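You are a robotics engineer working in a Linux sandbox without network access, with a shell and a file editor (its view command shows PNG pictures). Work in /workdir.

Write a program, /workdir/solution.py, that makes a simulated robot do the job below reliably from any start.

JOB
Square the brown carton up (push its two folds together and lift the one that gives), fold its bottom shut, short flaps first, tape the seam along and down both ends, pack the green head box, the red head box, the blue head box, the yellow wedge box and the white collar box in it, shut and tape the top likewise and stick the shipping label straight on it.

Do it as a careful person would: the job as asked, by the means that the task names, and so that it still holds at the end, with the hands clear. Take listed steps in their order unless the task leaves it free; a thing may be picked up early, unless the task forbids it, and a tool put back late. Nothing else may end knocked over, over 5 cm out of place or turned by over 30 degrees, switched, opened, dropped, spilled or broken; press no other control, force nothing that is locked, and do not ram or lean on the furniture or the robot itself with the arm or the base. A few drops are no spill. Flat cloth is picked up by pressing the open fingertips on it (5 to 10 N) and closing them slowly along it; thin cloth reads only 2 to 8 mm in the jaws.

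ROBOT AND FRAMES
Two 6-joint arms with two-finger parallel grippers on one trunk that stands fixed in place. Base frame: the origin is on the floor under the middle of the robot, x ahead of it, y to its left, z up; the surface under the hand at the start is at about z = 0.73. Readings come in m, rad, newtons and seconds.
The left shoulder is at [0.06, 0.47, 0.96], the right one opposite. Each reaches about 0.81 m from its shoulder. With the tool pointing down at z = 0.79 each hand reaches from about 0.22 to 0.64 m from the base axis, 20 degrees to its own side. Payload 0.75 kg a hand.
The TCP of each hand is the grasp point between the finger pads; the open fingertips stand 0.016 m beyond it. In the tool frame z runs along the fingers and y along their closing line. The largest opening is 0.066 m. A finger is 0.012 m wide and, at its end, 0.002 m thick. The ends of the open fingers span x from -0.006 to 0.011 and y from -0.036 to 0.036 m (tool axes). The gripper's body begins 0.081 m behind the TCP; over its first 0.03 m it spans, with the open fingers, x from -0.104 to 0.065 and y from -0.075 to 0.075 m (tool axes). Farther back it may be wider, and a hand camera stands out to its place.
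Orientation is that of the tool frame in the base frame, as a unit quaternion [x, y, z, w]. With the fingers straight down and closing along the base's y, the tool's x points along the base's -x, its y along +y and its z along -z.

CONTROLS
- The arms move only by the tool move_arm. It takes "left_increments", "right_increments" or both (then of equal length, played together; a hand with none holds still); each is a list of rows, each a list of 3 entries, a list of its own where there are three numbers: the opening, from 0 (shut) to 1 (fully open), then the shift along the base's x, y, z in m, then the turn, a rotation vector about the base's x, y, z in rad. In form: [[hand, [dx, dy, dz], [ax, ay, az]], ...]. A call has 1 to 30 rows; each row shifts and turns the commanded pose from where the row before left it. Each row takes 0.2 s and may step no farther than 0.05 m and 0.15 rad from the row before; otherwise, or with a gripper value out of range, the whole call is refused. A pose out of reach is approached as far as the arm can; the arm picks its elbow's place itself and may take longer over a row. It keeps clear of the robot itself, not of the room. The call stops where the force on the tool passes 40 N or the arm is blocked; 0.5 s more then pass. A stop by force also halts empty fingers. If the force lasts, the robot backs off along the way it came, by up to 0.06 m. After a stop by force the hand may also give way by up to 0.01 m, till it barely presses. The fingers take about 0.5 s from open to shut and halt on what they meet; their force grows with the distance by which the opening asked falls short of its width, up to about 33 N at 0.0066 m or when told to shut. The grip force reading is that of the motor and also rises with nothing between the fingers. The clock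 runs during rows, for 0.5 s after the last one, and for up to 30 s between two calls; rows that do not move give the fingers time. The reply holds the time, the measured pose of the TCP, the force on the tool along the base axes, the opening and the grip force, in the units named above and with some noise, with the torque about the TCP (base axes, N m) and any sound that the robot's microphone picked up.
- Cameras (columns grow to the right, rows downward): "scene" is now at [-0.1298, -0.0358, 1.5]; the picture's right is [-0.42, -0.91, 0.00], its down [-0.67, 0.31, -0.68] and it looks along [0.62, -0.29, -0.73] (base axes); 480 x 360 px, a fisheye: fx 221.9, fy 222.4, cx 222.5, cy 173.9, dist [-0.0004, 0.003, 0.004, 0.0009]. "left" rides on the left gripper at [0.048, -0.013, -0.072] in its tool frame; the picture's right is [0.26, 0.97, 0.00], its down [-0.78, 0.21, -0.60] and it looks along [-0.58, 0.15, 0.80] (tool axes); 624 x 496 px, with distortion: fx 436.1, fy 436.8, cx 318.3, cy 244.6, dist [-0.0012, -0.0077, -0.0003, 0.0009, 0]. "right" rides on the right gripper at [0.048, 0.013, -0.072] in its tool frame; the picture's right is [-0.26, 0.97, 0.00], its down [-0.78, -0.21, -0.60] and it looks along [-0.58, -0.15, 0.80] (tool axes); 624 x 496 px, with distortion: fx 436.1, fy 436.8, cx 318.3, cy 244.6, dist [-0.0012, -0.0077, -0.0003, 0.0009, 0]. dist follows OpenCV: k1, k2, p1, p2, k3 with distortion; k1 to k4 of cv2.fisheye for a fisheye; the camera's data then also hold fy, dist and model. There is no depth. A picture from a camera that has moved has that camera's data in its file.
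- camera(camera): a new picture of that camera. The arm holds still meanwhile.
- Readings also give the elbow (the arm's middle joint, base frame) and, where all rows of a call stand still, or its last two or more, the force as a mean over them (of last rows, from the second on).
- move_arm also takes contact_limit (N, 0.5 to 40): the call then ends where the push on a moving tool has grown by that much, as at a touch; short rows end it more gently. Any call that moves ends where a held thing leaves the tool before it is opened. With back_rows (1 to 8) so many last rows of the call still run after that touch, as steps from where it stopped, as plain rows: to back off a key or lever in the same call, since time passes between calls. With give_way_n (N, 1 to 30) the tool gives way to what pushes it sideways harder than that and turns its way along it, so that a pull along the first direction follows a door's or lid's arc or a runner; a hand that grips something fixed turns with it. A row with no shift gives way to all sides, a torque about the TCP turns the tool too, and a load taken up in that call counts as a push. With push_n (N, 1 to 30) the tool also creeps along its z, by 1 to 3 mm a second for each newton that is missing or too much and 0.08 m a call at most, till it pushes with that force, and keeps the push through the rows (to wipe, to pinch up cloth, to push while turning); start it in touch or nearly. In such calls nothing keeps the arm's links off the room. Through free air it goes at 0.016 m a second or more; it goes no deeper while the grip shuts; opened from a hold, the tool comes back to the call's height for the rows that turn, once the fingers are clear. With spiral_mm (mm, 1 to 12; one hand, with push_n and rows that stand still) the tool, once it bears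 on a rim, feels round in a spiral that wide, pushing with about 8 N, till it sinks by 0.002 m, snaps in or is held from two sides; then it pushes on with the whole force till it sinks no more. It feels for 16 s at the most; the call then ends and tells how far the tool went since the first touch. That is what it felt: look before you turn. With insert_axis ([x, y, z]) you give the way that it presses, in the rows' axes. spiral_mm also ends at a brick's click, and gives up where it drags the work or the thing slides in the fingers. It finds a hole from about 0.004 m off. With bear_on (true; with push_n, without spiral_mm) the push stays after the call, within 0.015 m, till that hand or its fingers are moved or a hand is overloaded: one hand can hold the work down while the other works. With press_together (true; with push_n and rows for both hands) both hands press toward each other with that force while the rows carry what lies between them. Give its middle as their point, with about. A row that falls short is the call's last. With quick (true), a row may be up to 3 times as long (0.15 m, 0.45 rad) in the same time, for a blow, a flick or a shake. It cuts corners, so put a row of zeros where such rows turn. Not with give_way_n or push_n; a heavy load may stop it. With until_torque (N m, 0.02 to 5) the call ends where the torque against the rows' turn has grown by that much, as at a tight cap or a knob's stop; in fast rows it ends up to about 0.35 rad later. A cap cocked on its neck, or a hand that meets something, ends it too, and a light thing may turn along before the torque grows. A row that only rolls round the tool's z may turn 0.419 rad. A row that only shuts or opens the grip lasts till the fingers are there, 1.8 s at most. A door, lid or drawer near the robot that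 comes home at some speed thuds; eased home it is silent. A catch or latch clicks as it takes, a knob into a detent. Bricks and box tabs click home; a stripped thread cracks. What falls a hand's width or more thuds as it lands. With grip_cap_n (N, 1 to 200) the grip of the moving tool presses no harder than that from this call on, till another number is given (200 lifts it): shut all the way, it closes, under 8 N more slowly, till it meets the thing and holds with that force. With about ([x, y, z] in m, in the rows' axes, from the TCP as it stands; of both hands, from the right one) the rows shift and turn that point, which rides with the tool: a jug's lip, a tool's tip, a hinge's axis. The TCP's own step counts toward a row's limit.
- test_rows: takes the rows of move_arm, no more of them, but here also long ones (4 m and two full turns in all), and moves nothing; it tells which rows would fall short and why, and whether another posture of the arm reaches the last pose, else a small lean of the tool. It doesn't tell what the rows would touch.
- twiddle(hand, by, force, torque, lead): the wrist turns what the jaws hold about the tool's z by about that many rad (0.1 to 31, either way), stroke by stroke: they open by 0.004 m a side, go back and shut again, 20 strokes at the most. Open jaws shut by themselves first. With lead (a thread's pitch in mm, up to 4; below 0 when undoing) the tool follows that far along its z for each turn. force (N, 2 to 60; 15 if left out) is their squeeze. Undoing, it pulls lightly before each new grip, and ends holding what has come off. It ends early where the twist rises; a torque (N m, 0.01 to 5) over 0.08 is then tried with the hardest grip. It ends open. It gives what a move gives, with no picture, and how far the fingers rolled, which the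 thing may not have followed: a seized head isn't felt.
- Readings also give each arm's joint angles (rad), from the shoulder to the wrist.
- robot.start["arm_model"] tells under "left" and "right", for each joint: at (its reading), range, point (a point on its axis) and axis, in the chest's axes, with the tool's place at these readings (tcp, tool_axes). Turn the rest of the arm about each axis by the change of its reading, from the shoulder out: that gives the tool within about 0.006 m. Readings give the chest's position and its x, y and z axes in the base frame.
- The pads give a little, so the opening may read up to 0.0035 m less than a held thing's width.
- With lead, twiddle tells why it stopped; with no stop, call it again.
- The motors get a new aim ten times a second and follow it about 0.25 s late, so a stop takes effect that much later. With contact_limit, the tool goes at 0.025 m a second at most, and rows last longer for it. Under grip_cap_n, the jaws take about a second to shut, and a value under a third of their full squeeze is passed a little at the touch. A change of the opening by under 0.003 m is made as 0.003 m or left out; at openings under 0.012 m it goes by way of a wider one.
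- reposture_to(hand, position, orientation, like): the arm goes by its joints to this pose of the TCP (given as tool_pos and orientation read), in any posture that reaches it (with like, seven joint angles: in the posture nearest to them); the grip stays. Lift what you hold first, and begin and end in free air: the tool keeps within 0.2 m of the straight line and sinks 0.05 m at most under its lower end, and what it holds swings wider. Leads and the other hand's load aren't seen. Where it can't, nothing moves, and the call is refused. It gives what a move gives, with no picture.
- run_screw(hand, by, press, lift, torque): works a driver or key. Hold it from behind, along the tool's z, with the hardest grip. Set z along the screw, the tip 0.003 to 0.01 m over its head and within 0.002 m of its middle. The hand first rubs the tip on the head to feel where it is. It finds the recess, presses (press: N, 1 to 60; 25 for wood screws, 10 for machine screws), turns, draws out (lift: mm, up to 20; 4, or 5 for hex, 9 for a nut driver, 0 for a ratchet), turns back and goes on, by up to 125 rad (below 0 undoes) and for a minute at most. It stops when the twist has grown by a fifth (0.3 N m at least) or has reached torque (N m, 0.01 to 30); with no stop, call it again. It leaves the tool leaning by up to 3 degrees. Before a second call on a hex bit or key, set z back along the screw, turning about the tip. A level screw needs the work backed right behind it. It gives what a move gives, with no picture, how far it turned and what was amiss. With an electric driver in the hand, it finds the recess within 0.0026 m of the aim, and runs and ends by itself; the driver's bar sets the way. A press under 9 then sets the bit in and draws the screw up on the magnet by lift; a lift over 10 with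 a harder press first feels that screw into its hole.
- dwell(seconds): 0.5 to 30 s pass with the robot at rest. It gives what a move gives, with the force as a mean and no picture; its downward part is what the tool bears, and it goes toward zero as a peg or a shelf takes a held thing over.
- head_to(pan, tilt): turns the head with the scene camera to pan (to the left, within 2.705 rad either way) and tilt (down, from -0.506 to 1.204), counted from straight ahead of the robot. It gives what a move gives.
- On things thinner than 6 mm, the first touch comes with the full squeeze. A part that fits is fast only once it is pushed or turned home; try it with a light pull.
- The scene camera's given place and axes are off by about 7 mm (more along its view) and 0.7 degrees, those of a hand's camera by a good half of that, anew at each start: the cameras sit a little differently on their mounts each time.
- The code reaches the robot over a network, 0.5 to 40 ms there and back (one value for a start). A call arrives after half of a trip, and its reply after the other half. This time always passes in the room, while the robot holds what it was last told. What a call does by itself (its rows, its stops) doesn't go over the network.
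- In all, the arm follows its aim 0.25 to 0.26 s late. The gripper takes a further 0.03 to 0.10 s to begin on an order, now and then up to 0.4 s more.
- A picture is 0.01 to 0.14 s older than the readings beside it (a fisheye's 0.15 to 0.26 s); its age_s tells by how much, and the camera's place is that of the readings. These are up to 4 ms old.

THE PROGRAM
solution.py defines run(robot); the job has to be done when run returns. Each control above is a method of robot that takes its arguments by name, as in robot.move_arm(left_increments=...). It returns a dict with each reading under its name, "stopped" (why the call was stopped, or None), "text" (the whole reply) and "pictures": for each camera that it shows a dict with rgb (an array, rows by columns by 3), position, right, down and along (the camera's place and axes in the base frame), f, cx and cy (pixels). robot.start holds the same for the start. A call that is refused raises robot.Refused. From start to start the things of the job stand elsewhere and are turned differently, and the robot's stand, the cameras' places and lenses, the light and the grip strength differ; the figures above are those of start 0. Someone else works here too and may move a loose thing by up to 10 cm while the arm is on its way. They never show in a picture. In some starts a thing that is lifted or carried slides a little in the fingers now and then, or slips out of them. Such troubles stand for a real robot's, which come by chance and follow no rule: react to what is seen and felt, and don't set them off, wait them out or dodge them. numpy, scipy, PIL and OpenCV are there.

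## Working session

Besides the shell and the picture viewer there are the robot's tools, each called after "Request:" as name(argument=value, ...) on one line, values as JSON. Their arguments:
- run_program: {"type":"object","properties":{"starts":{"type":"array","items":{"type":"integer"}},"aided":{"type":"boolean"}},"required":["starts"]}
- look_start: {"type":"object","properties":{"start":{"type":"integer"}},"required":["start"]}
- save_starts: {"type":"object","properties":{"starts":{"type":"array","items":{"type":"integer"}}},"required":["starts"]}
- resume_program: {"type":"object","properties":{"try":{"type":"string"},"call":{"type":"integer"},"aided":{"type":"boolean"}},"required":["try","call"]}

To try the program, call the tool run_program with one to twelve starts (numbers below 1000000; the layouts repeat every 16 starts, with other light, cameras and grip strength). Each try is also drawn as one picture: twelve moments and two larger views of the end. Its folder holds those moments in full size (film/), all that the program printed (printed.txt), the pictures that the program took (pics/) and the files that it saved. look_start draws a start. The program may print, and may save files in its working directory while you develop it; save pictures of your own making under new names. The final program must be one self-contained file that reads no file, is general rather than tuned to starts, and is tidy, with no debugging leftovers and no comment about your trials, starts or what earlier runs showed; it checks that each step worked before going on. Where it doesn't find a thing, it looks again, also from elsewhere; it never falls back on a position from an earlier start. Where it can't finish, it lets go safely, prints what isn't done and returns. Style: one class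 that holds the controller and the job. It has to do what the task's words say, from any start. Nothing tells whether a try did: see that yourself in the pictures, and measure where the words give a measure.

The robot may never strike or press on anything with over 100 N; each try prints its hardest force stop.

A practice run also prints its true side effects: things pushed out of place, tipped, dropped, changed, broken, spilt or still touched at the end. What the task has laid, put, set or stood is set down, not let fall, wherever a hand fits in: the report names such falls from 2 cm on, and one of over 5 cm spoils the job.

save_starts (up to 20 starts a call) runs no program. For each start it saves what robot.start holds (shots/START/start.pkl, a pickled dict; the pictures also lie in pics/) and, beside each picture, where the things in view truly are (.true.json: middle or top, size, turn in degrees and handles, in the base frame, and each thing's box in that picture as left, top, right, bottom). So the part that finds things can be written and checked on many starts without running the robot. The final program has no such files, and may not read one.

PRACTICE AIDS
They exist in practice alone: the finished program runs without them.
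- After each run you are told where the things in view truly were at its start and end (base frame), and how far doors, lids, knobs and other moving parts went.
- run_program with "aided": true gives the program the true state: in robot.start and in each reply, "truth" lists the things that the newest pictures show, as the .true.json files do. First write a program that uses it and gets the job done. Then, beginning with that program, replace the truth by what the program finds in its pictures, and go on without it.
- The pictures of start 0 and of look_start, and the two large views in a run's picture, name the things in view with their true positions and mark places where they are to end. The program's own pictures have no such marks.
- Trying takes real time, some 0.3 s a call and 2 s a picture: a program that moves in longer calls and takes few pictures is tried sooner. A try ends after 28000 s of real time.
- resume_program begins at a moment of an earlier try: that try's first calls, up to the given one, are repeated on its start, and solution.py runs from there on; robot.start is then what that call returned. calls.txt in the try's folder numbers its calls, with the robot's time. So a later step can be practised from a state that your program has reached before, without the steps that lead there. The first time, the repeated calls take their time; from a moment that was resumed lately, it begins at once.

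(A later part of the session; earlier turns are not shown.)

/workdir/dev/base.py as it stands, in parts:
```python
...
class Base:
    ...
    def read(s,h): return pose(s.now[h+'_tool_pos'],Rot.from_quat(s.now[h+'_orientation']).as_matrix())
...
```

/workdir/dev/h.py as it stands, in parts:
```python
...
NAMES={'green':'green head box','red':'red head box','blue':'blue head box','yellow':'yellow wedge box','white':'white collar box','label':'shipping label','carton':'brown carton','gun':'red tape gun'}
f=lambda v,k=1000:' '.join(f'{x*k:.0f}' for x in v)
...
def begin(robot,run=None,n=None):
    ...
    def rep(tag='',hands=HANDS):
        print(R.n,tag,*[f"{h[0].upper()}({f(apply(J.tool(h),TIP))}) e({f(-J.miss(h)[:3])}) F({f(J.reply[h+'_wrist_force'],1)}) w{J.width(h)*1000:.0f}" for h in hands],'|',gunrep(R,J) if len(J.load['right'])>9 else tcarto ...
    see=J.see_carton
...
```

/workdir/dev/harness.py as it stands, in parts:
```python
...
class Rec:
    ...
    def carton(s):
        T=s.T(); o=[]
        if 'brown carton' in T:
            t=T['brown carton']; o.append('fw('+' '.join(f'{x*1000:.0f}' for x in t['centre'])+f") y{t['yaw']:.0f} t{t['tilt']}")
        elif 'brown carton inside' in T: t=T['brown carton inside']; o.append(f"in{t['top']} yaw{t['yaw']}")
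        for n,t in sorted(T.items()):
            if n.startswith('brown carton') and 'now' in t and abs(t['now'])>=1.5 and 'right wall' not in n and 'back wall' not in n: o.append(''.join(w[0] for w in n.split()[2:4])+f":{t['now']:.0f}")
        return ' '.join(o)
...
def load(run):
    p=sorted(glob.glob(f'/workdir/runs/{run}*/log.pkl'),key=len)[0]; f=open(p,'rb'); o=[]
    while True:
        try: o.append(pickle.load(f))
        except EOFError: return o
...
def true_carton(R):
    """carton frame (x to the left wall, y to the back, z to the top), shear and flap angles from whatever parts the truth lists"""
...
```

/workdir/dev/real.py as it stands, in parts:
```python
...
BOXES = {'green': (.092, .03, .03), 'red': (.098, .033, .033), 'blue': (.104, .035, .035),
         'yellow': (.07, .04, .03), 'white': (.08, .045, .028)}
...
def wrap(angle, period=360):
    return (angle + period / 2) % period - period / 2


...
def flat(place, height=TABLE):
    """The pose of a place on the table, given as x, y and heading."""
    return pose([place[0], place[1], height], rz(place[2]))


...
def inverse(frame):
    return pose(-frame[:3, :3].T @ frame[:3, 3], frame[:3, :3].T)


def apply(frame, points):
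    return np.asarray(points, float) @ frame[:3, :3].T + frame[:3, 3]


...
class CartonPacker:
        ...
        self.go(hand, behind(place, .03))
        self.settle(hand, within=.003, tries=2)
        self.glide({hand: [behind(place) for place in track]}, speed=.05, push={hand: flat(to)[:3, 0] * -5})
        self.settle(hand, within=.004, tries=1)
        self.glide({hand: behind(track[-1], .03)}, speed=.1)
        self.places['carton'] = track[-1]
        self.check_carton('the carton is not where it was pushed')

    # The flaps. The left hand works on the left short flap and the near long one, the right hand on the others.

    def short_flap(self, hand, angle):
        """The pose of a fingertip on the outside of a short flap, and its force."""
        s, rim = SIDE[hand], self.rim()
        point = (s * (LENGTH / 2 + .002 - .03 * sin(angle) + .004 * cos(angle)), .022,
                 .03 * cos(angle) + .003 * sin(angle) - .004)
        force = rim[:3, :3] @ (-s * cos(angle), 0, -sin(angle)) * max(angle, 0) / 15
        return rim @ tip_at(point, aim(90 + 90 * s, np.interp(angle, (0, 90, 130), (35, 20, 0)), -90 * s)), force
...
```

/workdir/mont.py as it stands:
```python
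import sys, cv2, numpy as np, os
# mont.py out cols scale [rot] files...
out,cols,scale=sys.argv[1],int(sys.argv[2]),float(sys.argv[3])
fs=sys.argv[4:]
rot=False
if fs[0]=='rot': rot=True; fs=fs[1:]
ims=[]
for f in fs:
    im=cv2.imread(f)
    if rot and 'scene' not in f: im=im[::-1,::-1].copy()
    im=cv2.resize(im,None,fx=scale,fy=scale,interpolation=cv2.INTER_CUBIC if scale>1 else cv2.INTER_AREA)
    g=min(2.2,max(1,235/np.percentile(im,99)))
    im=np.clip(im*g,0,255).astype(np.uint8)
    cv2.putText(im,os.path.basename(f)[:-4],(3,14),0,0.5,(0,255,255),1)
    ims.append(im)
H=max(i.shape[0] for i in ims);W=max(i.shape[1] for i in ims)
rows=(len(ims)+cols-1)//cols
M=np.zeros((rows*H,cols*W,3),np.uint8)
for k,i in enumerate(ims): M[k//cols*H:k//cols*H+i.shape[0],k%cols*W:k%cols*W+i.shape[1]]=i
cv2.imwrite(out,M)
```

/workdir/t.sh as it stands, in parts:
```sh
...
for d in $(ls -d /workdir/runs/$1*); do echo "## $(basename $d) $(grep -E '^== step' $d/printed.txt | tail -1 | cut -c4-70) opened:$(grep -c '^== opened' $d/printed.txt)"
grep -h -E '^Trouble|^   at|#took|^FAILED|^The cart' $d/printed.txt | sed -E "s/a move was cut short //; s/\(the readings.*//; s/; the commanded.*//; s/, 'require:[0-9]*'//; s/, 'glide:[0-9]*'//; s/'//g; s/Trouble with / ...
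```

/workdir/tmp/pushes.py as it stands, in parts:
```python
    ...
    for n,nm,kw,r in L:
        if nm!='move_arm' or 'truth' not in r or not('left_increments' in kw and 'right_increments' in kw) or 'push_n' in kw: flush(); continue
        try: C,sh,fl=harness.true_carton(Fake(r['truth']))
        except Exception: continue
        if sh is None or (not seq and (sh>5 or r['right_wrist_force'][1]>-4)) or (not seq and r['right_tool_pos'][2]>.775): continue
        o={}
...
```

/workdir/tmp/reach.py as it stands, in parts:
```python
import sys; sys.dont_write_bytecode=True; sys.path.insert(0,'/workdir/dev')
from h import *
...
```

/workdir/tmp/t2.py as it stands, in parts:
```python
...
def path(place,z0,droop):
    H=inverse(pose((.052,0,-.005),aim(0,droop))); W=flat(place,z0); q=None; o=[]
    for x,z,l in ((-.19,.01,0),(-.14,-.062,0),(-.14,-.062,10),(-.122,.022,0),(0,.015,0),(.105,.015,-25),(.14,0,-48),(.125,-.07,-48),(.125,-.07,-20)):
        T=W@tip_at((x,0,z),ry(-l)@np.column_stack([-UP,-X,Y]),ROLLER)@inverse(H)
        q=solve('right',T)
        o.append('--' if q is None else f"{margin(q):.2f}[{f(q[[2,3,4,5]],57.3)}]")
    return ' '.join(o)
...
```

```bash
cd /workdir; python3 - <<'E'
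import sys; sys.path.insert(0,'dev')
from h import *
for s,ns in ((45,[43]),(8,[472,542,562]),(23,[436,468]),(22,[404,419,438])):
  L=load(f'091_start{s}')
  for n,nm,kw,r in L:
    if n in ns:
        h='left' if 'left hand' in r['stopped'] else 'right'
        print(s,n,r['stopped'].replace('the force on the tool passed its limit at','').replace('the readings are from after the','').replace('the commanded pose is now the measured one',''),r[h+'_tool_pos'],r[h+'_wrist_force'],[np.round(np.array(x[1])*1e3).astype(int).tolist() for x in kw[h+'_increments'][:5]],r.get('heard'))
E
awk '/^== step 11/{c=1} c' runs/091_start22/printed.txt | sed -E "s/ w[01]//g; s/'//g; s/left: /l/; s/right: /r/; s/ est c[0-9]*//" | cut -c1-170 | head -20; for s in 19 4 26; do awk '/^== step 11/{c=1} c' runs/091_start$s/printed.txt | sed -E "s/ w[01]//g; s/'//g; s/left: /l/; s/right: /r/; s/ est c[0-9]*//" | cut -c1-170 | head -6 | tail -5; done
```

```text
45 43 stopped in row 2 (right hand):  40 N ( stop);  [0.2113, -0.6973, 1.0943] [-1.7, 1.7, -2.3] [[0, -3, -38], [-2, 1, -38]] None
8 472 stopped in row 4 (left hand):  40 N ( stop);  [0.5194, 0.0648, 0.7999] [-5.2, 4.3, -4.3] [[-23, -17, 26], [-25, -15, 25], [-26, -13, 24], [-28, -11, 23], [-29, -8, 23]] None
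8 542 stopped in row 1 (left hand):  56 N ( stop);  [0.3546, 0.0691, 0.9089] [-1.2, 2.3, 0.0] [[-2, 9, -30]] None
8 562 stopped in row 1 (right hand):  42 N ( stop);  [0.2787, -0.1461, 0.8227] [-2.0, -2.3, 4.0] [[-1, 2, -5]] None
23 436 stopped in row 2 (left hand):  47 N ( stop);  [0.2716, 0.338, 0.8427] [-0.3, 0.1, 7.8] [[25, -9, -11], [22, -7, -11], [22, -7, -11]] None
23 468 stopped in row 8 (left hand):  40 N ( stop);  [0.2378, -0.0309, 0.8525] [0.0, 2.9, 5.4] [[1, -3, -17], [1, -3, -17], [0, 0, -20], [0, 0, -20], [0, -1, -20]] None
22 404 stopped in row 1 (right hand):  52 N ( stop);  [0.2764, -0.147, 0.8331] [-0.8, -1.6, 3.7] [[5, -8, -12]] None
22 419 stopped in row 4 (right hand):  42 N ( stop);  [0.2824, -0.1499, 0.8348] [-0.5, -0.8, 3.9] [[1, -2, -6], [1, -3, -6], [2, -6, -6], [3, -15, -9]] None
22 438 stopped in row 1 (right hand):  56 N ( stop);  [0.2833, -0.1496, 0.8346] [-1.1, -0.7, 6.8] [[0, -6, -13]] None
== step 11 packing the white box @391 t=716.4 real=1206
393 see 0.91 true(363 25 780 h0 c90 t0) t[? ? ? ?] err(-80 -95 0 h101) [-34 0 -34 0]
399 {l45, r45} L(247 19 846) e(3 1 -1) F(0 7 2) R(280 -165 848) e(1 1 0) F(1 -10 2) | true(287 -67 780 h101 c90 t0) t[? 41 -43 43] err(-4 -3 0 h-0) [-34 0 -34 0]
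402 {l100, r100} L(249 6 822) e(4 0 0) F(0 5 6) R(272 -150 823) e(-5 4 1) F(1 6 4) | true(287 -67 780 h101 c90 t0) t[? 96 -43 101] err(-4 -3 0 h-0) [-34 0 -34 0]
   [404] stopped: stopped in row 1 (right hand): the force on the tool passed its limit at 52 N (the readings are from after the
Trouble with folding the top shut: a move was cut short (stopped in row 1 (right hand): the force on the tool passed its limit at 52 N (the readings are from after the st
   at 404 [shut_top:1856, shut_flaps:1479, bend:1451, settle:766, glide:755, require:573]
410 see 0.82 true(362 25 780 h0 c90 t0) t[? ? ? ?] err(-80 -95 0 h102) [-34 0 -34 0]
411 see 0.82 true(362 25 780 h0 c90 t0) t[? ? ? ?] err(-80 -95 0 h102) [-34 0 -34 0]
417 {l45, r45} L(241 16 847) e(-1 -0 0) F(-2 4 1) R(278 -164 845) e(-3 2 -2) F(-2 -2 0) | true(287 -67 780 h101 c90 t0) t[? 61 -43 57] err(-5 -3 0 h1) [-34 0 -34 0]
418 {l100, r100} L(243 7 821) e(-1 2 -1) F(-0 1 6) R(278 -158 819) e(1 -3 -3) F(-2 -2 6) | true(287 -67 780 h101 c90 t0) t[? 106 -43 104] err(-5 -3 0 h1) [-34 0 -34 0]
   [419] stopped: stopped in row 4 (right hand): the force on the tool passed its limit at 42 N (the readings are from after the
Trouble with folding the top shut: a move was cut short (stopped in row 4 (right hand): the force on the tool passed its limit at 42 N (the readings are from after the st
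   at 419 [shut_top:1856, shut_flaps:1479, bend:1448, glide:755, require:573]
425 see 0.82 true(362 25 780 h0 c90 t0) t[? ? ? ?] err(-80 -95 0 h102) [-34 0 -34 0]
426 see 0.82 true(362 25 780 h0 c90 t0) t[? ? ? ?] err(-80 -95 0 h102) [-34 0 -34 0]
433 {l45, r45} L(242 17 845) e(0 0 -2) F(-1 5 1) R(279 -165 847) e(-1 2 -0) F(-2 -1 0) | true(287 -67 780 h101 c90 t0) t[? 63 -43 60] err(-5 -3 0 h0) [-34 0 -34 0]
436 {l100, r100} L(244 6 820) e(-0 1 -2) F(-0 0 2) R(279 -158 819) e(2 -3 -2) F(-0 -3 5) | true(287 -67 780 h101 c90 t0) t[? 105 -43 105] err(-5 -3 0 h0) [-34 0 -34 0]
   [438] stopped: stopped in row 1 (right hand): the force on the tool passed its limit at 56 N (the readings are from after the
Trouble with folding the top shut: a move was cut short (stopped in row 1 (right hand): the force on the tool passed its limit at 56 N (the readings are from after the st
356 see 0.91 true(368 10 780 h0 c90 t0) t[? ? ? ?] err(-79 -86 0 h95) [-34 0 -34 0]
362 {l45, r45} L(262 16 846) e(3 2 -1) F(-1 12 3) R(279 -174 847) e(3 -2 -0) F(3 -10 3) | true(292 -74 780 h96 c90 t0) t[? 43 -40 42] err(-2 -2 0 h-0) [-34 0 -34 0]
363 {l100, r100} L(264 4 821) e(3 2 -0) F(0 6 8) R(273 -157 822) e(-2 3 0) F(1 -3 5) | true(292 -74 780 h96 c90 t0) t[? 100 -40 105] err(-2 -2 0 h-0) [-34 0 -34 0]
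366 {r150} L(264 4 821) e(3 1 -1) F(-0 5 6) R(274 -172 798) e(-2 -0 -1) F(-3 2 2) | true(292 -75 780 h96 c90 t0) t[? 153 -40 106] err(-2 -2 0 h-0) [-34 0 -34 0]
368 {r80} L(262 2 820) e(2 -0 -2) F(2 2 6) R(273 -150 832) e(-3 11 0) F(2 3 -1) | true(292 -75 780 h96 c90 t0) t[? 89 -40 106] err(-2 -2 0 h-0) [-34 0 -34 0]
438 see 0.91 true(366 4 780 h0 c90 t0) t[? ? ? ?] err(-82 -81 0 h97) [-34 0 -34 0]
445 {l45, r45} L(254 12 846) e(2 -1 -1) F(-0 7 2) R(277 -176 846) e(4 -3 -1) F(6 -9 1) | true(289 -78 780 h95 c92 t0) t[? 35 -34 46] err(-5 1 0 h1) [-34 0 -34 0]
446 {l100, r100} L(256 -2 823) e(3 -3 1) F(2 2 6) R(271 -158 823) e(-1 3 1) F(1 -3 6) | true(289 -78 780 h95 c92 t0) t[? 96 -34 94] err(-5 1 0 h1) [-34 0 -34 0]
448 {r150} L(256 -2 823) e(3 -3 1) F(0 1 4) R(268 -174 798) e(-5 -1 -1) F(-2 3 4) | true(289 -78 780 h95 c92 t0) t[? 158 -34 94] err(-5 1 0 h1) [-34 0 -34 0]
450 {r80} L(255 -2 821) e(2 -3 -0) F(2 2 5) R(264 -156 829) e(-7 7 -3) F(2 3 -2) | true(289 -78 780 h95 c92 t0) t[? 96 -34 96] err(-5 1 0 h1) [-34 0 -34 0]
418 see 0.91 true(364 2 780 h0 c90 t0) t[? ? ? ?] err(-74 -83 0 h93) [-34 0 -34 0]
425 {l45, r45} L(268 15 846) e(5 3 -1) F(1 10 3) R(276 -178 846) e(4 -3 -1) F(4 -10 -1) | true(288 -83 780 h94 c88 t0) t[? 44 -35 42] err(2 3 0 h-1) [-34 0 -34 0]
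427 {l100, r100} L(267 0 821) e(3 0 -1) F(3 3 5) R(272 -161 823) e(-0 2 1) F(1 -3 5) | true(288 -83 780 h94 c88 t0) t[? 97 -35 104] err(2 3 0 h-1) [-34 0 -34 0]
428 {r150} L(265 -1 820) e(1 -1 -1) F(1 3 5) R(269 -177 796) e(-3 -2 -3) F(2 5 5) | true(288 -84 780 h94 c88 t0) t[? 154 ? 104] err(2 3 0 h-1) [-34 0 -34 0]
430 {r80} L(263 -3 820) e(-1 -2 -1) F(2 2 5) R(263 -156 829) e(-9 9 -3) F(1 2 -1) | true(287 -84 780 h94 c88 t0) t[? 97 -35 105] err(2 3 0 h-1) [-34 0 -34 0]
```

```bash
cd /workdir; cat > tmp/packed.py <<'E'
import sys; sys.path.insert(0,'dev')
from h import *
import os,re
class Fake:
    def __init__(s,t): s.truth=t
    def T(s): return {t['name']:t for t in s.truth}
for d in sorted(glob.glob(f'runs/{sys.argv[1]}*')):
    txt=open(d+'/printed.txt').read(); m=re.findall(r'== step (?:7|8|9|10|11) .* @(\d+)',txt)
    if not m: continue
    L=load(os.path.basename(d)); last={}; C=None
    for n,nm,kw,r in L:
        if n>int(m[-1]): break
        if 'truth' in r:
            T=Fake(r['truth']).T(); last.update(T)
    C,sh,fl=harness.true_carton(Fake(list(last.values()))); t=last['brown carton inside'] if 'brown carton inside' in last else None
    hd=re.findall(r'true\((\d+) (-?\d+) 780 h(9\d|10\d|8\d)',txt[:txt.rfind('packing')+3000])[-1]; W=flat((int(hd[0])/1e3,int(hd[1])/1e3,int(hd[2])),.828)
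    print(os.path.basename(d)[9:],','.join(hd),*[f"{k[0]}({f(apply(inverse(W),last[NAMES[k]]['centre']))} a{wrap(last[NAMES[k]]['yaw']-int(hd[2]),180):.0f} t{last[NAMES[k]]['tilt']})" for k in list(BOXES)[:len(m)]])
    print('      ',*[re.sub(r'\s+',' ',x) for x in re.findall(r'#packed \w+ (.*)',txt)])
E
python3 tmp/packed.py 091; ls runs/091_start22/pics | tail -12; cat v.sh p.sh z.sh
```

```text
19 280,-79,91 g(11 37 -77 a5 t3) r(14 -62 -74 a0 t0) b(11 -9 -73 a4 t0) y(10 31 -47 a3 t3) w(13 -53 -44 a7 t0)
       0.85 [ 6. 47.] 0.96 [ 5. -46.] 0.83 [ 5. -2.] 0.93 [ 8. 42.] 0.9 [ 2. -43.]
22 287,-67,101 g(5 52 -76 a4 t0) r(-7 -47 -74 a0 t0) b(-6 3 -73 a-4 t0) y(-1 47 -46 a-6 t0) w(-7 -38 -44 a-3 t0)
       0.82 [ 6. 47.] 0.88 [ 19. -45.] 0.85 [7. 0.] 0.94 [ 5. 42.] 0.88 [ -1. -43.]
23 287,-69,89 g(46 23 -77 a49 t3) r(114 -43 -74 a48 t0) b(83 -13 -73 a41 t0) y(56 24 -47 a41 t3)
       0.79 [ 6. 46.] 0.92 [ 7. -46.] 0.8 [ 4. -4.] 0.94 [ 9. 39.]
25 301,-85,94 g(9 47 -76 a-1 t0) r(6 -50 -74 a-3 t0) b(10 -2 -73 a-1 t0)
       0.84 [ 4. 49.] 0.95 [ 6. -45.] 0.86 [10. 1.]
26 278,-88,91 g(10 39 -77 a6 t3) r(14 -59 -74 a1 t0) b(3 -12 -73 a3 t0) y(9 32 -47 a2 t3) w(10 -52 -44 a3 t0)
       0.8 [ 6. 45.] 0.92 [ 5. -44.] 0.8 [-1. -0.] 0.93 [ 4. 42.] 0.87 [ -2. -43.]
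30 286,-81,98 g(3 48 -76 a5 t0) r(1 -47 -74 a-1 t0) b(8 -1 -73 a1 t0) y(11 43 -46 a1 t0)
       0.81 [ 4. 48.] 0.93 [ 4. -46.] 0.85 [18. 1.] 0.95 [12. 47.]
4 277,-83,91 g(7 38 -76 a10 t0) r(16 -58 -74 a3 t0) b(10 -11 -73 a8 t0) y(3 32 -46 a6 t0) w(18 -51 -44 a8 t0)
       0.83 [ 9. 47.] 0.93 [ 11. -44.] 0.82 [9. 3.] 0.95 [ 6. 45.] 0.89 [ 4. -39.]
8 285,-79,95 g(41 2 -76 a-16 t0) r(4 -91 -75 a-23 t0) b(30 -45 -73 a-22 t0) y(44 -4 -46 a-21 t0) w(8 -80 -44 a-21 t0)
       0.88 [ 6. 48.] 0.96 [ 7. -45.] 0.89 [10. -0.] 0.95 [ 8. 44.] 0.96 [ 3. -41.]
449_scene.json
449_scene.png
450_scene.json
450_scene.png
464_scene.json
464_scene.png
465_scene.json
465_scene.png
484_left.json
484_left.png
486_right.json
486_right.png
#!/bin/bash
# v.sh cols scale [first [count]] : montage of the newest run's pictures
rm -f /workdir/tmp/a.png; R=$(ls -d /workdir/runs/${RUN}* | tail -1); F=($(ls $R/pics/*.png | grep -v '/000_' | grep -E "${ONLY:-.}"))
python3 /workdir/mont.py /workdir/tmp/a.png $1 $2 rot ${F[@]:${3:-0}:${4:-99}}
#!/bin/bash
R=$(ls -d /workdir/runs/${RUN}* | tail -1); echo $R $(date +%T); grep -v '^          ' $R/printed.txt | grep -v 'changed by as much as was asked' | cut -c1-${W:-220}
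#!/bin/bash
# z.sh x y w h scale [first [count]] : zoomed crops of the newest run's scene pictures
R=$(ls -d /workdir/runs/${RUN}* | tail -1); F=($(ls $R/pics/*.png | grep -v '/000_' | grep -E "${ONLY:-scene}"))
python3 - $1 $2 $3 $4 $5 ${F[@]:${6:-0}:${7:-99}} <<'P'
import sys,cv2,numpy as np,os
x,y,w,h=map(int,sys.argv[1:5]); s=float(sys.argv[5]); o=[]
for f in sys.argv[6:]:
    im=cv2.imread(f)
    if 'scene' not in f: im=im[::-1,::-1]
    im=cv2.resize(im[y:y+h,x:x+w],None,fx=s,fy=s,interpolation=cv2.INTER_CUBIC); im=np.clip(im*min(2.2,max(1,235/np.percentile(im,99))),0,255).astype(np.uint8)
    cv2.putText(im,os.path.basename(f)[:3],(3,14),0,.5,(0,255,255)); o.append(im)
c=max(1,min(len(o),int(1400//(w*s)))); o+=[o[0]*0]*(-len(o)%c)
cv2.imwrite('/workdir/tmp/a.png',np.vstack([np.hstack(o[i:i+c]) for i in range(0,len(o),c)]))
P
```

```bash
cd /workdir; awk '/^== step 5/{c=1} /^== step 12/{c=0} c' runs/091_start8/printed.txt | grep -v -E '^#packed|open L' | sed -E "s/ w[0-9]+//g; s/'//g; s/left: /l/; s/right: /r/; s/ est c[0-9]*//; s/the force on the tool passed its limit//" | cut -c1-175 | head -42
```

```text
== step 5 taping the bottom @395 t=697.0 real=1258
396 see 0.96 true(303 -240 854 h101 c92 t0) b[90 ? 90 ?] err(1 2 -0 h0) [90 90 90 90]
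#yaw {l7.5, r0}
401 squeezed L(280 -127 838) e(-1 -1 4) F(-6 21 5) R(326 -352 833) e(-0 -1 -1) F(6 -17 -1) | true(304 -242 854 h101 c92 t0) b[90 ? 90 91] err(0 3 -0 h0) [90 90 90 90]
403 down L(289 38 798) e(-1 -1 2) F(-4 13 4) R(303 -190 799) e(3 -1 4) F(-2 -16 8) | true(294 -78 780 h92 c92 t0) t[0 ? ? 0] err(10 -161 74 h9) [90 90 90 90]
406 see 0.94 true(291 -78 780 h92 c92 t0) t[0 -0 1 0] err(-1 2 0 h4) [0 0 0 0]
== flipped @406 t=723.6 real=1304
412 {l15, r15} L(211 -82 872) e(3 2 -2) F(7 -3 -2) R(372 -63 875) e(-2 4 1) F(-5 1 0) | true(290 -75 780 h95 c92 t0) t[-19 -0 -19 0] err(1 -1 0 h0) [0 0 0 0]
414 {l35, r35} L(196 -85 870) e(4 -0 2) F(8 -2 3) R(387 -63 868) e(-2 3 -0) F(-10 -3 4) | true(290 -77 780 h96 c92 t0) t[-34 -0 -30 0] err(1 1 0 h-0) [0 0 0 0]
415 {l56, r56} L(183 -88 858) e(4 -1 1) F(6 -0 7) R(401 -61 855) e(-2 3 -2) F(-9 0 6) | true(290 -77 780 h96 c92 t0) t[-59 -0 -55 0] err(1 1 0 h-0) [0 0 0 0]
417 {l5, r5} L(199 -86 874) e(-17 -3 -1) F(-1 2 -2) R(382 -76 873) e(16 -8 -2) F(6 3 -2) | true(287 -79 780 h94 c92 t0) t[-35 -0 -35 0] err(4 4 0 h1) [0 0 0 0]
421 see 0.94 true(364 -0 780 h0 c90 t0) t[? ? ? ?] err(-77 -78 0 h96) [-34 0 -34 0]
== step 6 standing the carton upright @421 t=765.9 real=1368
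423 refind green left True 254 261 60 err -1,5,-0
432 low L(237 -75 757) e(-0 1 -2) F(-2 3 -1) R(219 -697 1035) e(1 -0 2) F(2 -1 0) | true(287 -80 780 h94 c92 t0) t[? ? -35 ?] err(0 1 0 h2) [-34 0 -34 0]
== step 7 packing the green box @437 t=792.3 real=1413
439 refind red left True 482 107 120 err -1,3,-0
452 low L(335 -67 760) e(1 -1 1) F(0 0 -4) R(218 -697 1035) e(-0 0 2) F(-0 -0 -0) | true(285 -80 780 h95 c92 t0) t[-35 ? ? 0] err(3 1 0 h1) [-34 0 -34 0]
== step 8 packing the red box @457 t=819.7 real=1461
459 refind blue left True 564 77 116 err 9,-29,7
461 refind blue left True 568 92 -76 err 13,-14,-5
463 refind blue left True 563 84 -79 err 8,-22,-8
   [472] stopped: stopped in row 4 (left hand):  at 40 N (the readings are from after the 
Trouble with packing the blue box: the left hand was stopped on its way (stopped in row 4 (left hand):  at 40 N (the readings are from after the stop); the commanded pose is n
   at 472 [pack:1688, go:826, send:844, require:573]
485 see 0.87 true(397 -5 780 h0 c90 t0) t[? ? ? ?] err(-73 -48 0 h74) [-34 0 -34 0]
487 refind blue left True 516 85 -61 err -2,4,0
489 refind blue left True 517 85 -61 err -1,4,0
498 low L(327 -46 764) e(1 1 1) F(-0 1 -5) R(219 -699 1035) e(1 -1 2) F(1 -0 0) | true(324 -58 780 h74 c92 t0) t[-35 ? -35 -16] err(-1 5 -0 h-0) [-34 0 -34 0]
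== step 9 packing the blue box @503 t=879.2 real=1565
505 refind yellow left True 369 237 163 err 0,4,1
513 low L(284 -33 786) e(1 1 -1) F(1 -2 -1) R(218 -698 1035) e(1 -1 2) F(-0 -1 0) | true(324 -58 780 h74 c92 t0) t[? -0 -35 -16] err(-1 5 0 h-0) [-34 0 -34 0]
== step 10 packing the yellow box @518 t=903.3 real=1603
520 refind white left True 535 173 6 err 0,3,0
531 low L(367 -58 792) e(1 0 1) F(-4 5 1) R(218 -699 1035) e(0 -1 2) F(0 -0 0) | true(322 -56 780 h75 c92 t0) t[-35 -0 ? -16] err(2 2 0 h-1) [-34 0 -34 0]
== step 11 packing the white box @536 t=931.7 real=1641
538 see 0.88 true(398 -4 780 h0 c90 t0) t[? ? ? ?] err(-74 -47 0 h73) [-34 0 -34 0]
   [542] stopped: stopped in row 1 (left hand):  at 56 N (the readings are from after the 
Trouble with folding the top shut: a move was cut short (stopped in row 1 (left hand):  at 56 N (the readings are from after the stop); the commanded pose is now the measured 
   at 542 [shut_top:1856, shut_flaps:1476, reach_flaps:1443, settle:766, glide:755, require:573]
549 see 0.88 true(398 -4 780 h0 c90 t0) t[? ? ? ?] err(-74 -47 0 h73) [-34 0 -34 0]
550 see 0.88 true(398 -4 780 h0 c90 t0) t[? ? ? ?] err(-74 -47 0 h73) [-34 0 -34 0]
```

```bash
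cd /workdir; awk '/^== step 8/{c=1} /^== step 10/{c=0} c' runs/091_start23/printed.txt | grep -v -E '^#packed|open L' | sed -E "s/ w[0-9]+//g; s/'//g; s/left: /l/; s/right: /r/; s/ est c[0-9]*//; s/the force on the tool passed its limit//" | cut -c1-175 | head -30
```

```text
== step 8 packing the red box @433 t=759.6 real=1284
435 refind blue left True 324 326 151 err -3,-1,0
   [436] stopped: stopped in row 2 (left hand):  at 47 N (the readings are from after the 
Trouble with packing the blue box: a move was cut short (stopped in row 2 (left hand):  at 47 N (the readings are from after the stop); the commanded pose is now the measured 
   at 436 [pack:1686, free_up:1181, <genexpr>:1181, set_aside:1172, pick:1098, glide:755, require:573]
442 see 0.19 true(309 199 780 h152 c89 t0) t[-34 ? ? -7] err(-75 -212 -0 h-44) [-34 0 -34 0]
444 refind blue left True 324 325 151 err -3,-2,-0
451 refind yellow scene False 382 211 91 err -37,-63,-12
459 refind blue left True 332 334 120 err -3,-1,1
   [468] stopped: stopped in row 8 (left hand):  at 40 N (the readings are from after the 
   [468] left hand  SHORT row 8 (row 8: the arm would meet the robots body; short by 0.021 m and 0.0 rad)
Trouble with packing the blue box: a move was cut short (stopped in row 8 (left hand):  at 40 N (the readings are from after the stop); the commanded pose is now the measured 
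   at 468 [pack:1690, glide:755, require:573]
480 see 0.80 true(368 143 780 h0 c90 t0) t[? ? ? ?] err(-68 -138 0 h130) [-34 0 -34 0]
482 refind blue left True 330 333 88 err -3,1,0
494 low L(297 10 764) e(2 -0 1) F(0 1 -3) R(213 -698 1031) e(-4 -1 -2) F(1 -1 0) | true(313 12 780 h134 c89 t0) t[? ? -38 ?] err(-14 -7 0 h-4) [-34 0 -34 0]
== step 9 packing the blue box @499 t=859.9 real=1462
501 refind yellow left True 415 276 103 err -4,2,-0
511 low L(267 -17 788) e(7 1 0) F(5 0 3) R(214 -697 1032) e(-4 0 -1) F(-0 1 -0) | true(312 11 780 h134 c89 t0) t[? ? -38 -7] err(-13 -6 0 h-4) [-34 0 -34 0]
```

```bash
cd /workdir; python3 mont.py tmp/a.png 3 0.75 rot runs/091_start8/pics/{459,461,463}_left.png runs/091_start23/pics/{442_scene,451_scene,480_scene}.png; python3 - <<'E'
import sys; sys.path.insert(0,'dev')
from h import *
L=load('091_start23')
for n,nm,kw,r in L:
    if 433<n<444: print(n,nm,[k[:1] for k in kw if 'incr' in k],len(kw.get('right_increments',kw.get('left_increments',[]))),'L',r['left_tool_pos'],r['left_joint angles'],r['left_wrist_force'],(r['stopped'] or '')[:30])
E
```

```text
434 move_arm ['l'] 10 L [0.2712, 0.3385, 0.8428] [0.585, -0.086, 0.0, 2.489, -0.058, 0.672, 0.058] [5.3, -6.6, 13.7] [ WARN:0@0.011] global loadsave.cpp:275 findDecoder imread_('runs/091_start8/pics/459_left.png'): can't open/read file: check file path/integrity
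Traceback (most recent call last):
  File "/workdir/mont.py", line 10, in <module>
    if rot and 'scene' not in f: im=im[::-1,::-1].copy()
                                    ~~^^^^^^^^^^^
TypeError: 'NoneType' object is not subscriptable
Traceback (most recent call last):
  File "<stdin>", line 5, in <module>
KeyError: 'left_tool_pos'
```

View /workdir/tmp/a.png

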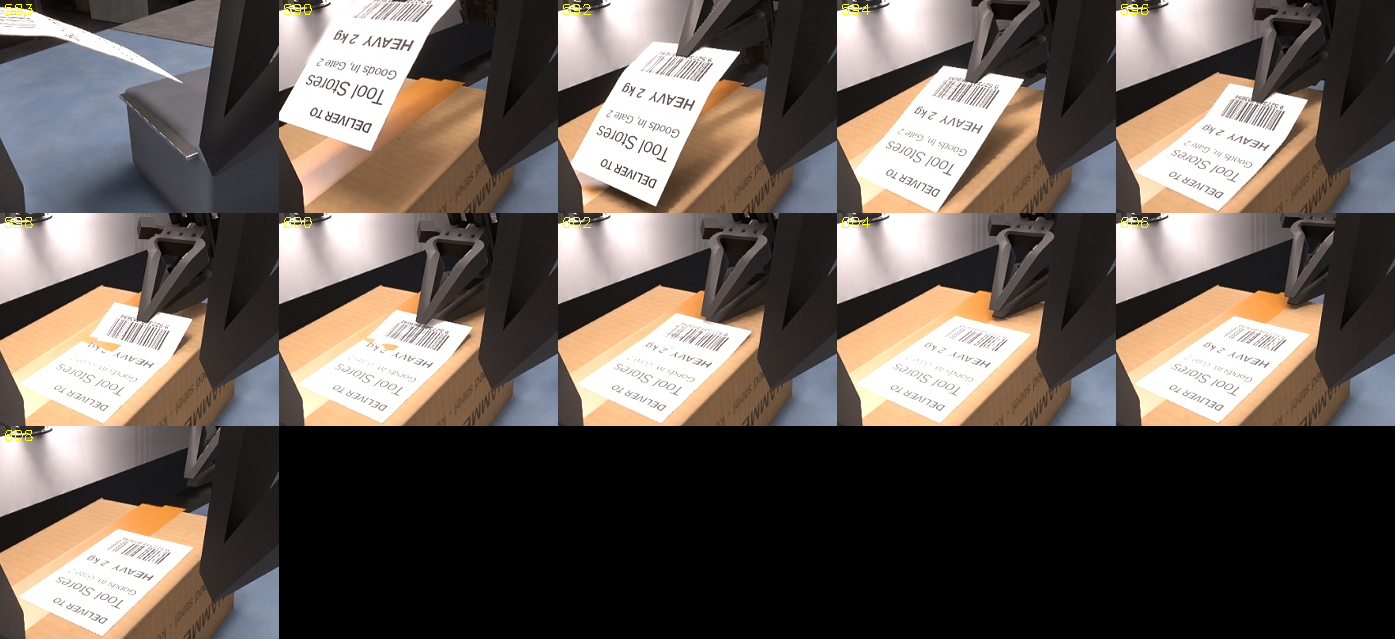

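```bash
cd /workdir; ls runs/091_start8/pics | grep png | grep -E '^4[4-8]' | tr '\n' ' '; echo; ls runs/091_start23/pics | grep png | grep -E '^4[3-8]' | tr '\n' ' '; cat > tmp/pic.py <<'E'
"""pic.py cols scale run:n ... : montage of pictures by the harness's call numbers"""
import sys; sys.path.insert(0,'/workdir/dev')
from h import *
cols,sc=int(sys.argv[1]),float(sys.argv[2]); o=[]; C={}
for a in sys.argv[3:]:
    run,ns=a.split(':'); L=C.get(run) or C.setdefault(run,{c[0]:c for c in load(run)})
    for n in ns.split(','):
        for cam,p in L[int(n)][3].get('pictures',{}).items():
            im=p['rgb'][...,::-1]
            im=im[::-1,::-1] if cam!='scene' else im[60:300,70:390]
            im=cv2.resize(im,(int(624*sc),int(480*sc)),interpolation=cv2.INTER_AREA if cam!='scene' else cv2.INTER_CUBIC); im=np.clip(im*min(2.2,max(1,235/np.percentile(im,99))),0,255).astype(np.uint8)
            cv2.putText(im,f'{run[4:]}:{n}',(3,14),0,.5,(0,255,255)); o.append(im)
o+=[o[0]*0]*(-len(o)%cols); cv2.imwrite('/workdir/tmp/a.png',np.vstack([np.hstack(o[i:i+cols]) for i in range(0,len(o),cols)]))
E
python3 tmp/pic.py 3 .65 091_start8:459,461,463 091_start23:442,451,480
```

```text
444_scene.png 460_scene.png 462_left.png 476_left.png 478_left.png 
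431_scene.png 433_left.png 447_left.png 449_left.png 469_left.png 471_left.png 478_scene.png 480_left.png 487_scene.png 
```

View /workdir/tmp/a.png

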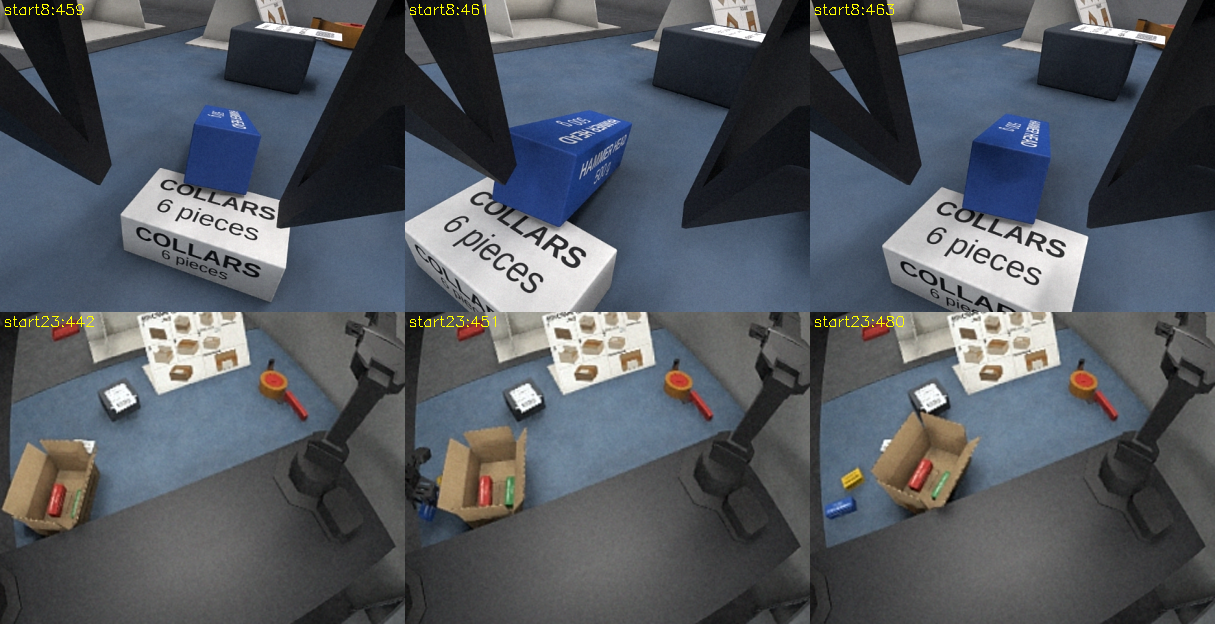

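```bash
cd /workdir; cat > tmp/track.py <<'E'
import sys; sys.path.insert(0,'dev')
from h import *
run,a,b=sys.argv[1],int(sys.argv[2]),int(sys.argv[3]); L=load(run); last={}
for n,nm,kw,r in L:
    if n>b: break
    for t in r.get('truth',[]):
        k=next((k for k in NAMES if NAMES[k]==t['name'] and k!='carton'),None)
        if k:
            p=np.r_[t['centre'],t['yaw']/2000]
            if k not in last or np.abs(p-last[k]).max()>.006:
                if n>=a and (p[2]<.755 or k in('gun','label')): print(n,k,f(p[:3]),t['yaw'],t['tilt'],end=' | ')
                last[k]=p
print()
for p in sorted(glob.glob(f'runs/{run}/state_*.pkl'),key=lambda p:int(p.split('_')[-1][:-4]))[:2]:
    S=pickle.load(open(p,'rb')); print(p[-13:],{k:(f(v[:2]),round(v[2])) for k,v in S['places'].items()})
E
python3 tmp/track.py 091_start8 0 460;  python3 tmp/track.py 091_start2 0 92; grep -E 'refind|Trouble' runs/091_start2/printed.txt | head -12 | cut -c1-90
```

```text
1 green 259 -36 745 -161.0 0 | 1 red 386 82 746 122.0 0 | 1 blue 439 -13 747 -169.0 0 | 1 yellow 369 233 745 162.0 0 | 1 white 525 169 744 -179.0 0 | 1 label 553 -187 805 -88.0 0 | 4 gun 418 -609 759 20.0 0 | 42 red 483 104 750 120.0 0 | 56 white 531 162 752 -178.0 14 | 57 white 530 166 744 -177.0 0 | 70 green 255 256 745 -120.0 0 | 277 gun 460 -594 831 20.0 29 | 279 gun 461 -594 861 20.0 29 | 280 gun 335 -405 1137 -11.0 103 | 281 gun 330 -415 1097 -63.0 93 | 290 gun 327 -406 1003 -74.0 91 | 292 gun 321 -387 1004 -74.0 91 | 293 gun 322 -386 1021 -74.0 91 | 294 gun 321 -385 1034 -73.0 92 | 295 gun 324 -392 1048 -66.0 92 | 296 gun 322 -372 1060 3.0 93 | 297 gun 322 -372 1055 61.0 92 | 298 gun 314 -309 1049 91.0 91 | 302 gun 296 -175 1052 83.0 90 | 303 gun 278 -19 1012 -84.0 91 | 305 gun 278 -28 1011 -84.0 91 | 306 gun 278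 -20 1010 -84.0 91 | 307 gun 279 -19 994 -84.0 91 | 308 gun 279 -30 996 -85.0 91 | 309 gun 278 -19 997 -84.0 91 | 310 gun 278 -18 978 -84.0 91 | 311 gun 276 -18 988 -85.0 91 | 313 gun 279 -29 982 -85.0 91 | 314 gun 277 -19 984 -85.0 91 | 315 gun 292 -137 1166 -77.0 91 | 318 gun 262 -138 1241 -69.0 91 | 321 gun 504 -545 911 24.0 34 | 322 gun 470 -638 867 -5.0 27 | 324 gun 429 -640 762 -1.0 2 | 350 gun 474 -642 832 -2.0 28 | 352 gun 475 -640 863 -2.0 28 | 353 gun 340 -415 1092 -66.0 92 | 362 gun 337 -403 1004 -73.0 91 | 364 gun 330 -384 1004 -75.0 91 | 365 gun 330 -384 1021 -75.0 91 | 366 gun 330 -383 1034 -74.0 91 | 367 gun 333 -391 1047 -62.0 93 | 368 gun 331 -371 1060 -10.0 94 | 369 gun 331 -371 1057 13.0 93 | 370 gun 319 -307 1050 93.0 91 | 374 gun 295 -176 1052 93.0 90 | 375 gun 267 -19 1012 -81.0 91 | 377 gun 267 -28 1010 -81.0 92 | 378 gun 266 -21 1010 -81.0 91 | 379 gun 266 -19 1002 -81.0 91 | 380 gun 266 -17 995 -81.0 91 | 381 gun 270 -29 993 -82.0 91 | 382 gun 267 -18 993 -82.0 91 | 383 gun 267 -17 980 -81.0 91 | 384 gun 271 -30 978 -82.0 91 | 386 gun 265 -18 979 -82.0 91 | 387 gun 286 -135 1162 -85.0 90 | 390 gun 493 -577 885 13.0 30 | 391 gun 471 -640 868 -5.0 27 | 393 gun 429 -640 761 -1.0 2 | 455 red 331 -70 754 96.0 0 | 458 green 280 -41 752 -103.0 0 | 458 red 370 -66 754 75.0 0 | 
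/state_29.pkl {'carton': ('404 -184', 91), 'green': ('255 -32', 18), 'red': ('387 86', 122), 'blue': ('439 -8', 11), 'yellow': ('369 237', 166), 'white': ('525 175', 1), 'gun': ('342 -653', 20), 'label': ('555 -182', 2)}
/state_74.pkl {'carton': ('404 -184', 91), 'yellow': ('368 237', 166), 'white': ('526 181', 21), 'gun': ('342 -653', 20), 'label': ('555 -182', 2), 'red': ('484 109', 119), 'blue': ('565 114', -79), 'green': ('250 259', 60)}
1 green 277 -20 745 -10.0 0 | 1 red 249 96 746 74.0 0 | 1 blue 425 232 747 42.0 0 | 1 yellow 349 128 745 24.0 0 | 1 white 393 36 744 -47.0 0 | 1 label 579 -57 805 -120.0 0 | 4 gun 420 -610 759 22.0 0 | 43 yellow 308 230 745 29.0 0 | 57 red 283 303 748 29.0 0 | 72 white 479 104 745 -61.0 0 | 
/state_29.pkl {'carton': ('365 -194', 75), 'green': ('278 -14', 170), 'red': ('250 104', 73), 'blue': ('426 243', 43), 'yellow': ('352 137', 24), 'white': ('397 45', 134), 'gun': ('355 -656', 24), 'label': ('583 -47', -28)}
/state_91.pkl {'carton': ('365 -194', 75), 'blue': ('426 243', 43), 'gun': ('355 -656', 24), 'label': ('583 -47', -28), 'yellow': ('308 239', 30), 'red': ('282 312', 30), 'white': ('623 -31', 58), 'green': ('516 108', 120)}
29 refind carton scene True 365 -194 75 err 6,7,1
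32 refind yellow left True 348 134 25 err -1,6,1
40 refind blue scene False 426 243 43 err 1,11,1
47 refind red left True 248 101 74 err -1,5,0
54 refind blue scene False 426 243 43 err 1,11,1
61 refind white left True 394 40 133 err 1,4,0
76 refind green left True 278 -12 171 err 1,8,1
92 refind carton scene True 365 -194 75 err 6,7,1
100 refind carton scene True 348 -144 84 err 5,7,1
107 refind carton scene True 345 -145 85 err 5,7,0
116 refind carton scene True 345 -145 86 err 6,7,1
125 refind carton scene True 341 -144 88 err 6,6,0
```

```bash
cd /workdir; cat tmp/reach.py tmp/clr.py dev/dr.py | cut -c1-220; cat tmp/ed.py
```

```text
import sys; sys.dont_write_bytecode=True; sys.path.insert(0,'/workdir/dev')
from h import *
import dr,h,io,contextlib
os.chdir('/tmp/dry'); h.DRY=True
def trial(place,top):
    out=[]
    for what in ('tape','move'):
        D=dr.Dry(); R,J,mark,rep=begin(D,'090_start0',165 if what=='tape' else 146); J.places={'carton':np.array(place)}
        if top: J.lower[:]=90
        far={h:0 for h in HANDS}; mg={h:9 for h in HANDS}; cl={h:9 for h in HANDS}
        def p2(hand,T,q):
            dr.Dry.put(D,hand,T,q)
            if 'go' in [f.name for f in traceback.extract_stack()]: return
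            far[hand]=max(far[hand],np.linalg.norm(chain(hand,q)[1][4]-SHOULDER[hand])); mg[hand]=min(mg[hand],np.min(q-LIMITS[:,0]),np.min(LIMITS[:,1]-q)); cl[hand]=min(cl[hand],clearance(hand,q,0,FURNITURE))
        D.put=p2
        try:
            with contextlib.redirect_stdout(io.StringIO()):
                if what=='tape': J.hold_gun(GUN_HELD@pose(X*.008)); J.tape()
                elif top: J.places['carton']=PACKING.copy(); J.nudge(np.array(place)); print(J.places['carton'])
                else: J.places['carton']=FOLDING.copy(); J.carry(np.array(place)); J.upper[:]=90; J.park(); J.carry(PACKING,-180,195)
            e=''
        except BaseException as x: e=repr(x)[:70]
        out.append(f"{what} far {f(far.values())} lim {f(mg.values(),57.3)} clear {f(cl.values())} {e}")
    print(place,*out,J.places['carton'] if top else '')
for p in ((.3,-.23,102),(.29,-.24,104),(.285,-.24,104),(.29,-.24,107),(.28,-.243,106),(.295,-.24,106)): trial(p,0)
for p in ((.31,-.225,102.5),(.3,-.225,102),(.305,-.235,103),(.3,-.235,101)): trial(p,1)
import sys; sys.dont_write_bytecode=True; sys.path.insert(0,'/workdir/dev')
from h import *
import dr,h,io,contextlib
os.chdir('/tmp/dry'); h.DRY=True
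L=pickle.load(open('/workdir/tmp/layouts.pkl','rb'))
for s in map(int,sys.argv[1:]):
    D=dr.Dry(); R,J,mark,rep=begin(D,'090_start0',29); J.places={k:v.copy() for k,v in L[s].items()}; t0=time.time(); log=[]
    sa=J.set_aside
    def set_aside(n):
        ok=sa(n); log.append(f'{n}({f(J.places[n][:2],100)})' if ok else n+'X'); return ok
    J.set_aside=set_aside; J.see_packed=lambda *a:True
    try:
        with contextlib.redirect_stdout(io.StringIO()):
            J.clear_work_area(); log.append('|'); J.lay_out_carton(); log.append('|')
            J.places['carton']=PACKING.copy(); J.lying=False; J.corner=90; J.lower[:]=90; J.upper[:]=(-34,0,-34,0); J.places['gun']=GUN_REST; J.park()
            for n in BOXES: J.pack(n)
    except Exception as e: log.append(repr(e)[:150])
    print(s,*log,round(time.time()-t0),flush=True)
"""ideal-kinematics stand-in: python3 dev/dr.py [v]"""
import sys,re,os,io,contextlib; sys.dont_write_bytecode=True; sys.path.insert(0,'/workdir/dev')
import h; from h import *
class Dry:
    class Refused(Exception): pass
    def __init__(s): s.start=s.state=pickle.load(open('/workdir/shots/0/start.pkl','rb')); s.worst={}; s.t=0; s.last=.022
    def bind(s,J): s.J=J; s.state=dict(J.reply,heard='rip'); s.cmd=dict(J.sent); s.state.pop('truth',None)
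    def q(s,h): return np.delete(np.array(s.state[h+'_joint angles']),2)
    def put(s,h,T,q):
        J=s.J; s.state=dict(s.state); s.cmd[h]=T
        q2=q-(J.order(h,q)-q+J.error(h,q)); T=forward(h,q2)@inverse(forward(h,q))@T
        s.state[h+'_tool_pos']=T[:3,3]; s.state[h+'_orientation']=Rotation.from_matrix(T[:3,:3]).as_quat(); s.state[h+'_joint angles']=np.insert(q2,2,0); s.state['stopped']=None; s.state['text']=''; s.state['time_s']=rou
    def move_arm(s,**kw):
        s.t+=.5+.2*max(len(kw.get(h+'_increments',[])) for h in HANDS)
        where='/'.join(f'{f.name}:{f.lineno}' for f in traceback.extract_stack() if 'real' in f.filename and f.name not in('play','move','glide','send'))
        for h in HANDS:
            for i,(g,d,a) in enumerate(kw.get(h+'_increments',[])):
                assert np.linalg.norm(d)<=.05 and np.linalg.norm(a)<=.15 and 0<=g<=1,(g,d,a)
                T=moved(s.cmd[h],np.r_[d,a]); q0=s.q(h); q=solve(h,T,q0)
                assert q is not None and margin(q)>-.05,('DRY out of reach',where,h,i,T[:3,3],None if q is None else np.degrees(q).round())
                m=min(margin(q),abs(q[4])-.1)
                if m<.1 and m<s.worst.get((where,h),(9,))[0]: s.worst[where,h]=(round(m,2),np.degrees(q).round())
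                if np.abs(q-q0).max()>.6: print('DRY jump',where,h,np.degrees(q0).round(),np.degrees(q).round())
                s.put(h,T,q); s.state[h+'_width']=max(g*.066,s.between(h) if g==0 else 0)
        return s.state
    def between(s,h):
        J=s.J; p=s.cmd[h][:3,3]
        if len(J.load[h]): return s.last
        for k,q in J.places.items():
            if k in BOXES and np.linalg.norm(p-np.r_[q[:2],.75])<.035: s.last=BOXES[k][1]; return s.last
            if k=='gun' and np.linalg.norm(p-np.r_[q[:2],.755])<.07: s.last=.022; return .022
        return 0
    def reposture_to(s,hand,position,orientation,like):
        T=pose(position,Rotation.from_quat(orientation).as_matrix()); s.put(hand,T,solve(hand,T,np.delete(like,2))); return s.state
    def dwell(s,**kw): s.t+=kw['seconds']; return s.state
    def head_to(s,**kw): return s.state
if __name__=='__main__':
    os.makedirs('/tmp/dry',exist_ok=True); os.chdir('/tmp/dry'); h.DRY=True; import x
    D=Dry(); b=io.StringIO()
    try:
        with contextlib.redirect_stdout(b): x.run(D)
        print('dry ok',D.t)
    finally:
        print('\n'.join(l for l in b.getvalue().split('\n') if 'DRY' in l or l.startswith('#') or len(sys.argv)>1))
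        for k,v in D.worst.items(): print('tight',*k,*v)
def edit(p,*pairs):
    p='/workdir/src/'+p; s=open(p).read()
    for a,b in zip(pairs[::2],pairs[1::2]):
        assert s.count(a)==1,(p,s.count(a),a)
        s=s.replace(a,b)
    open(p,'w').write(s)
```

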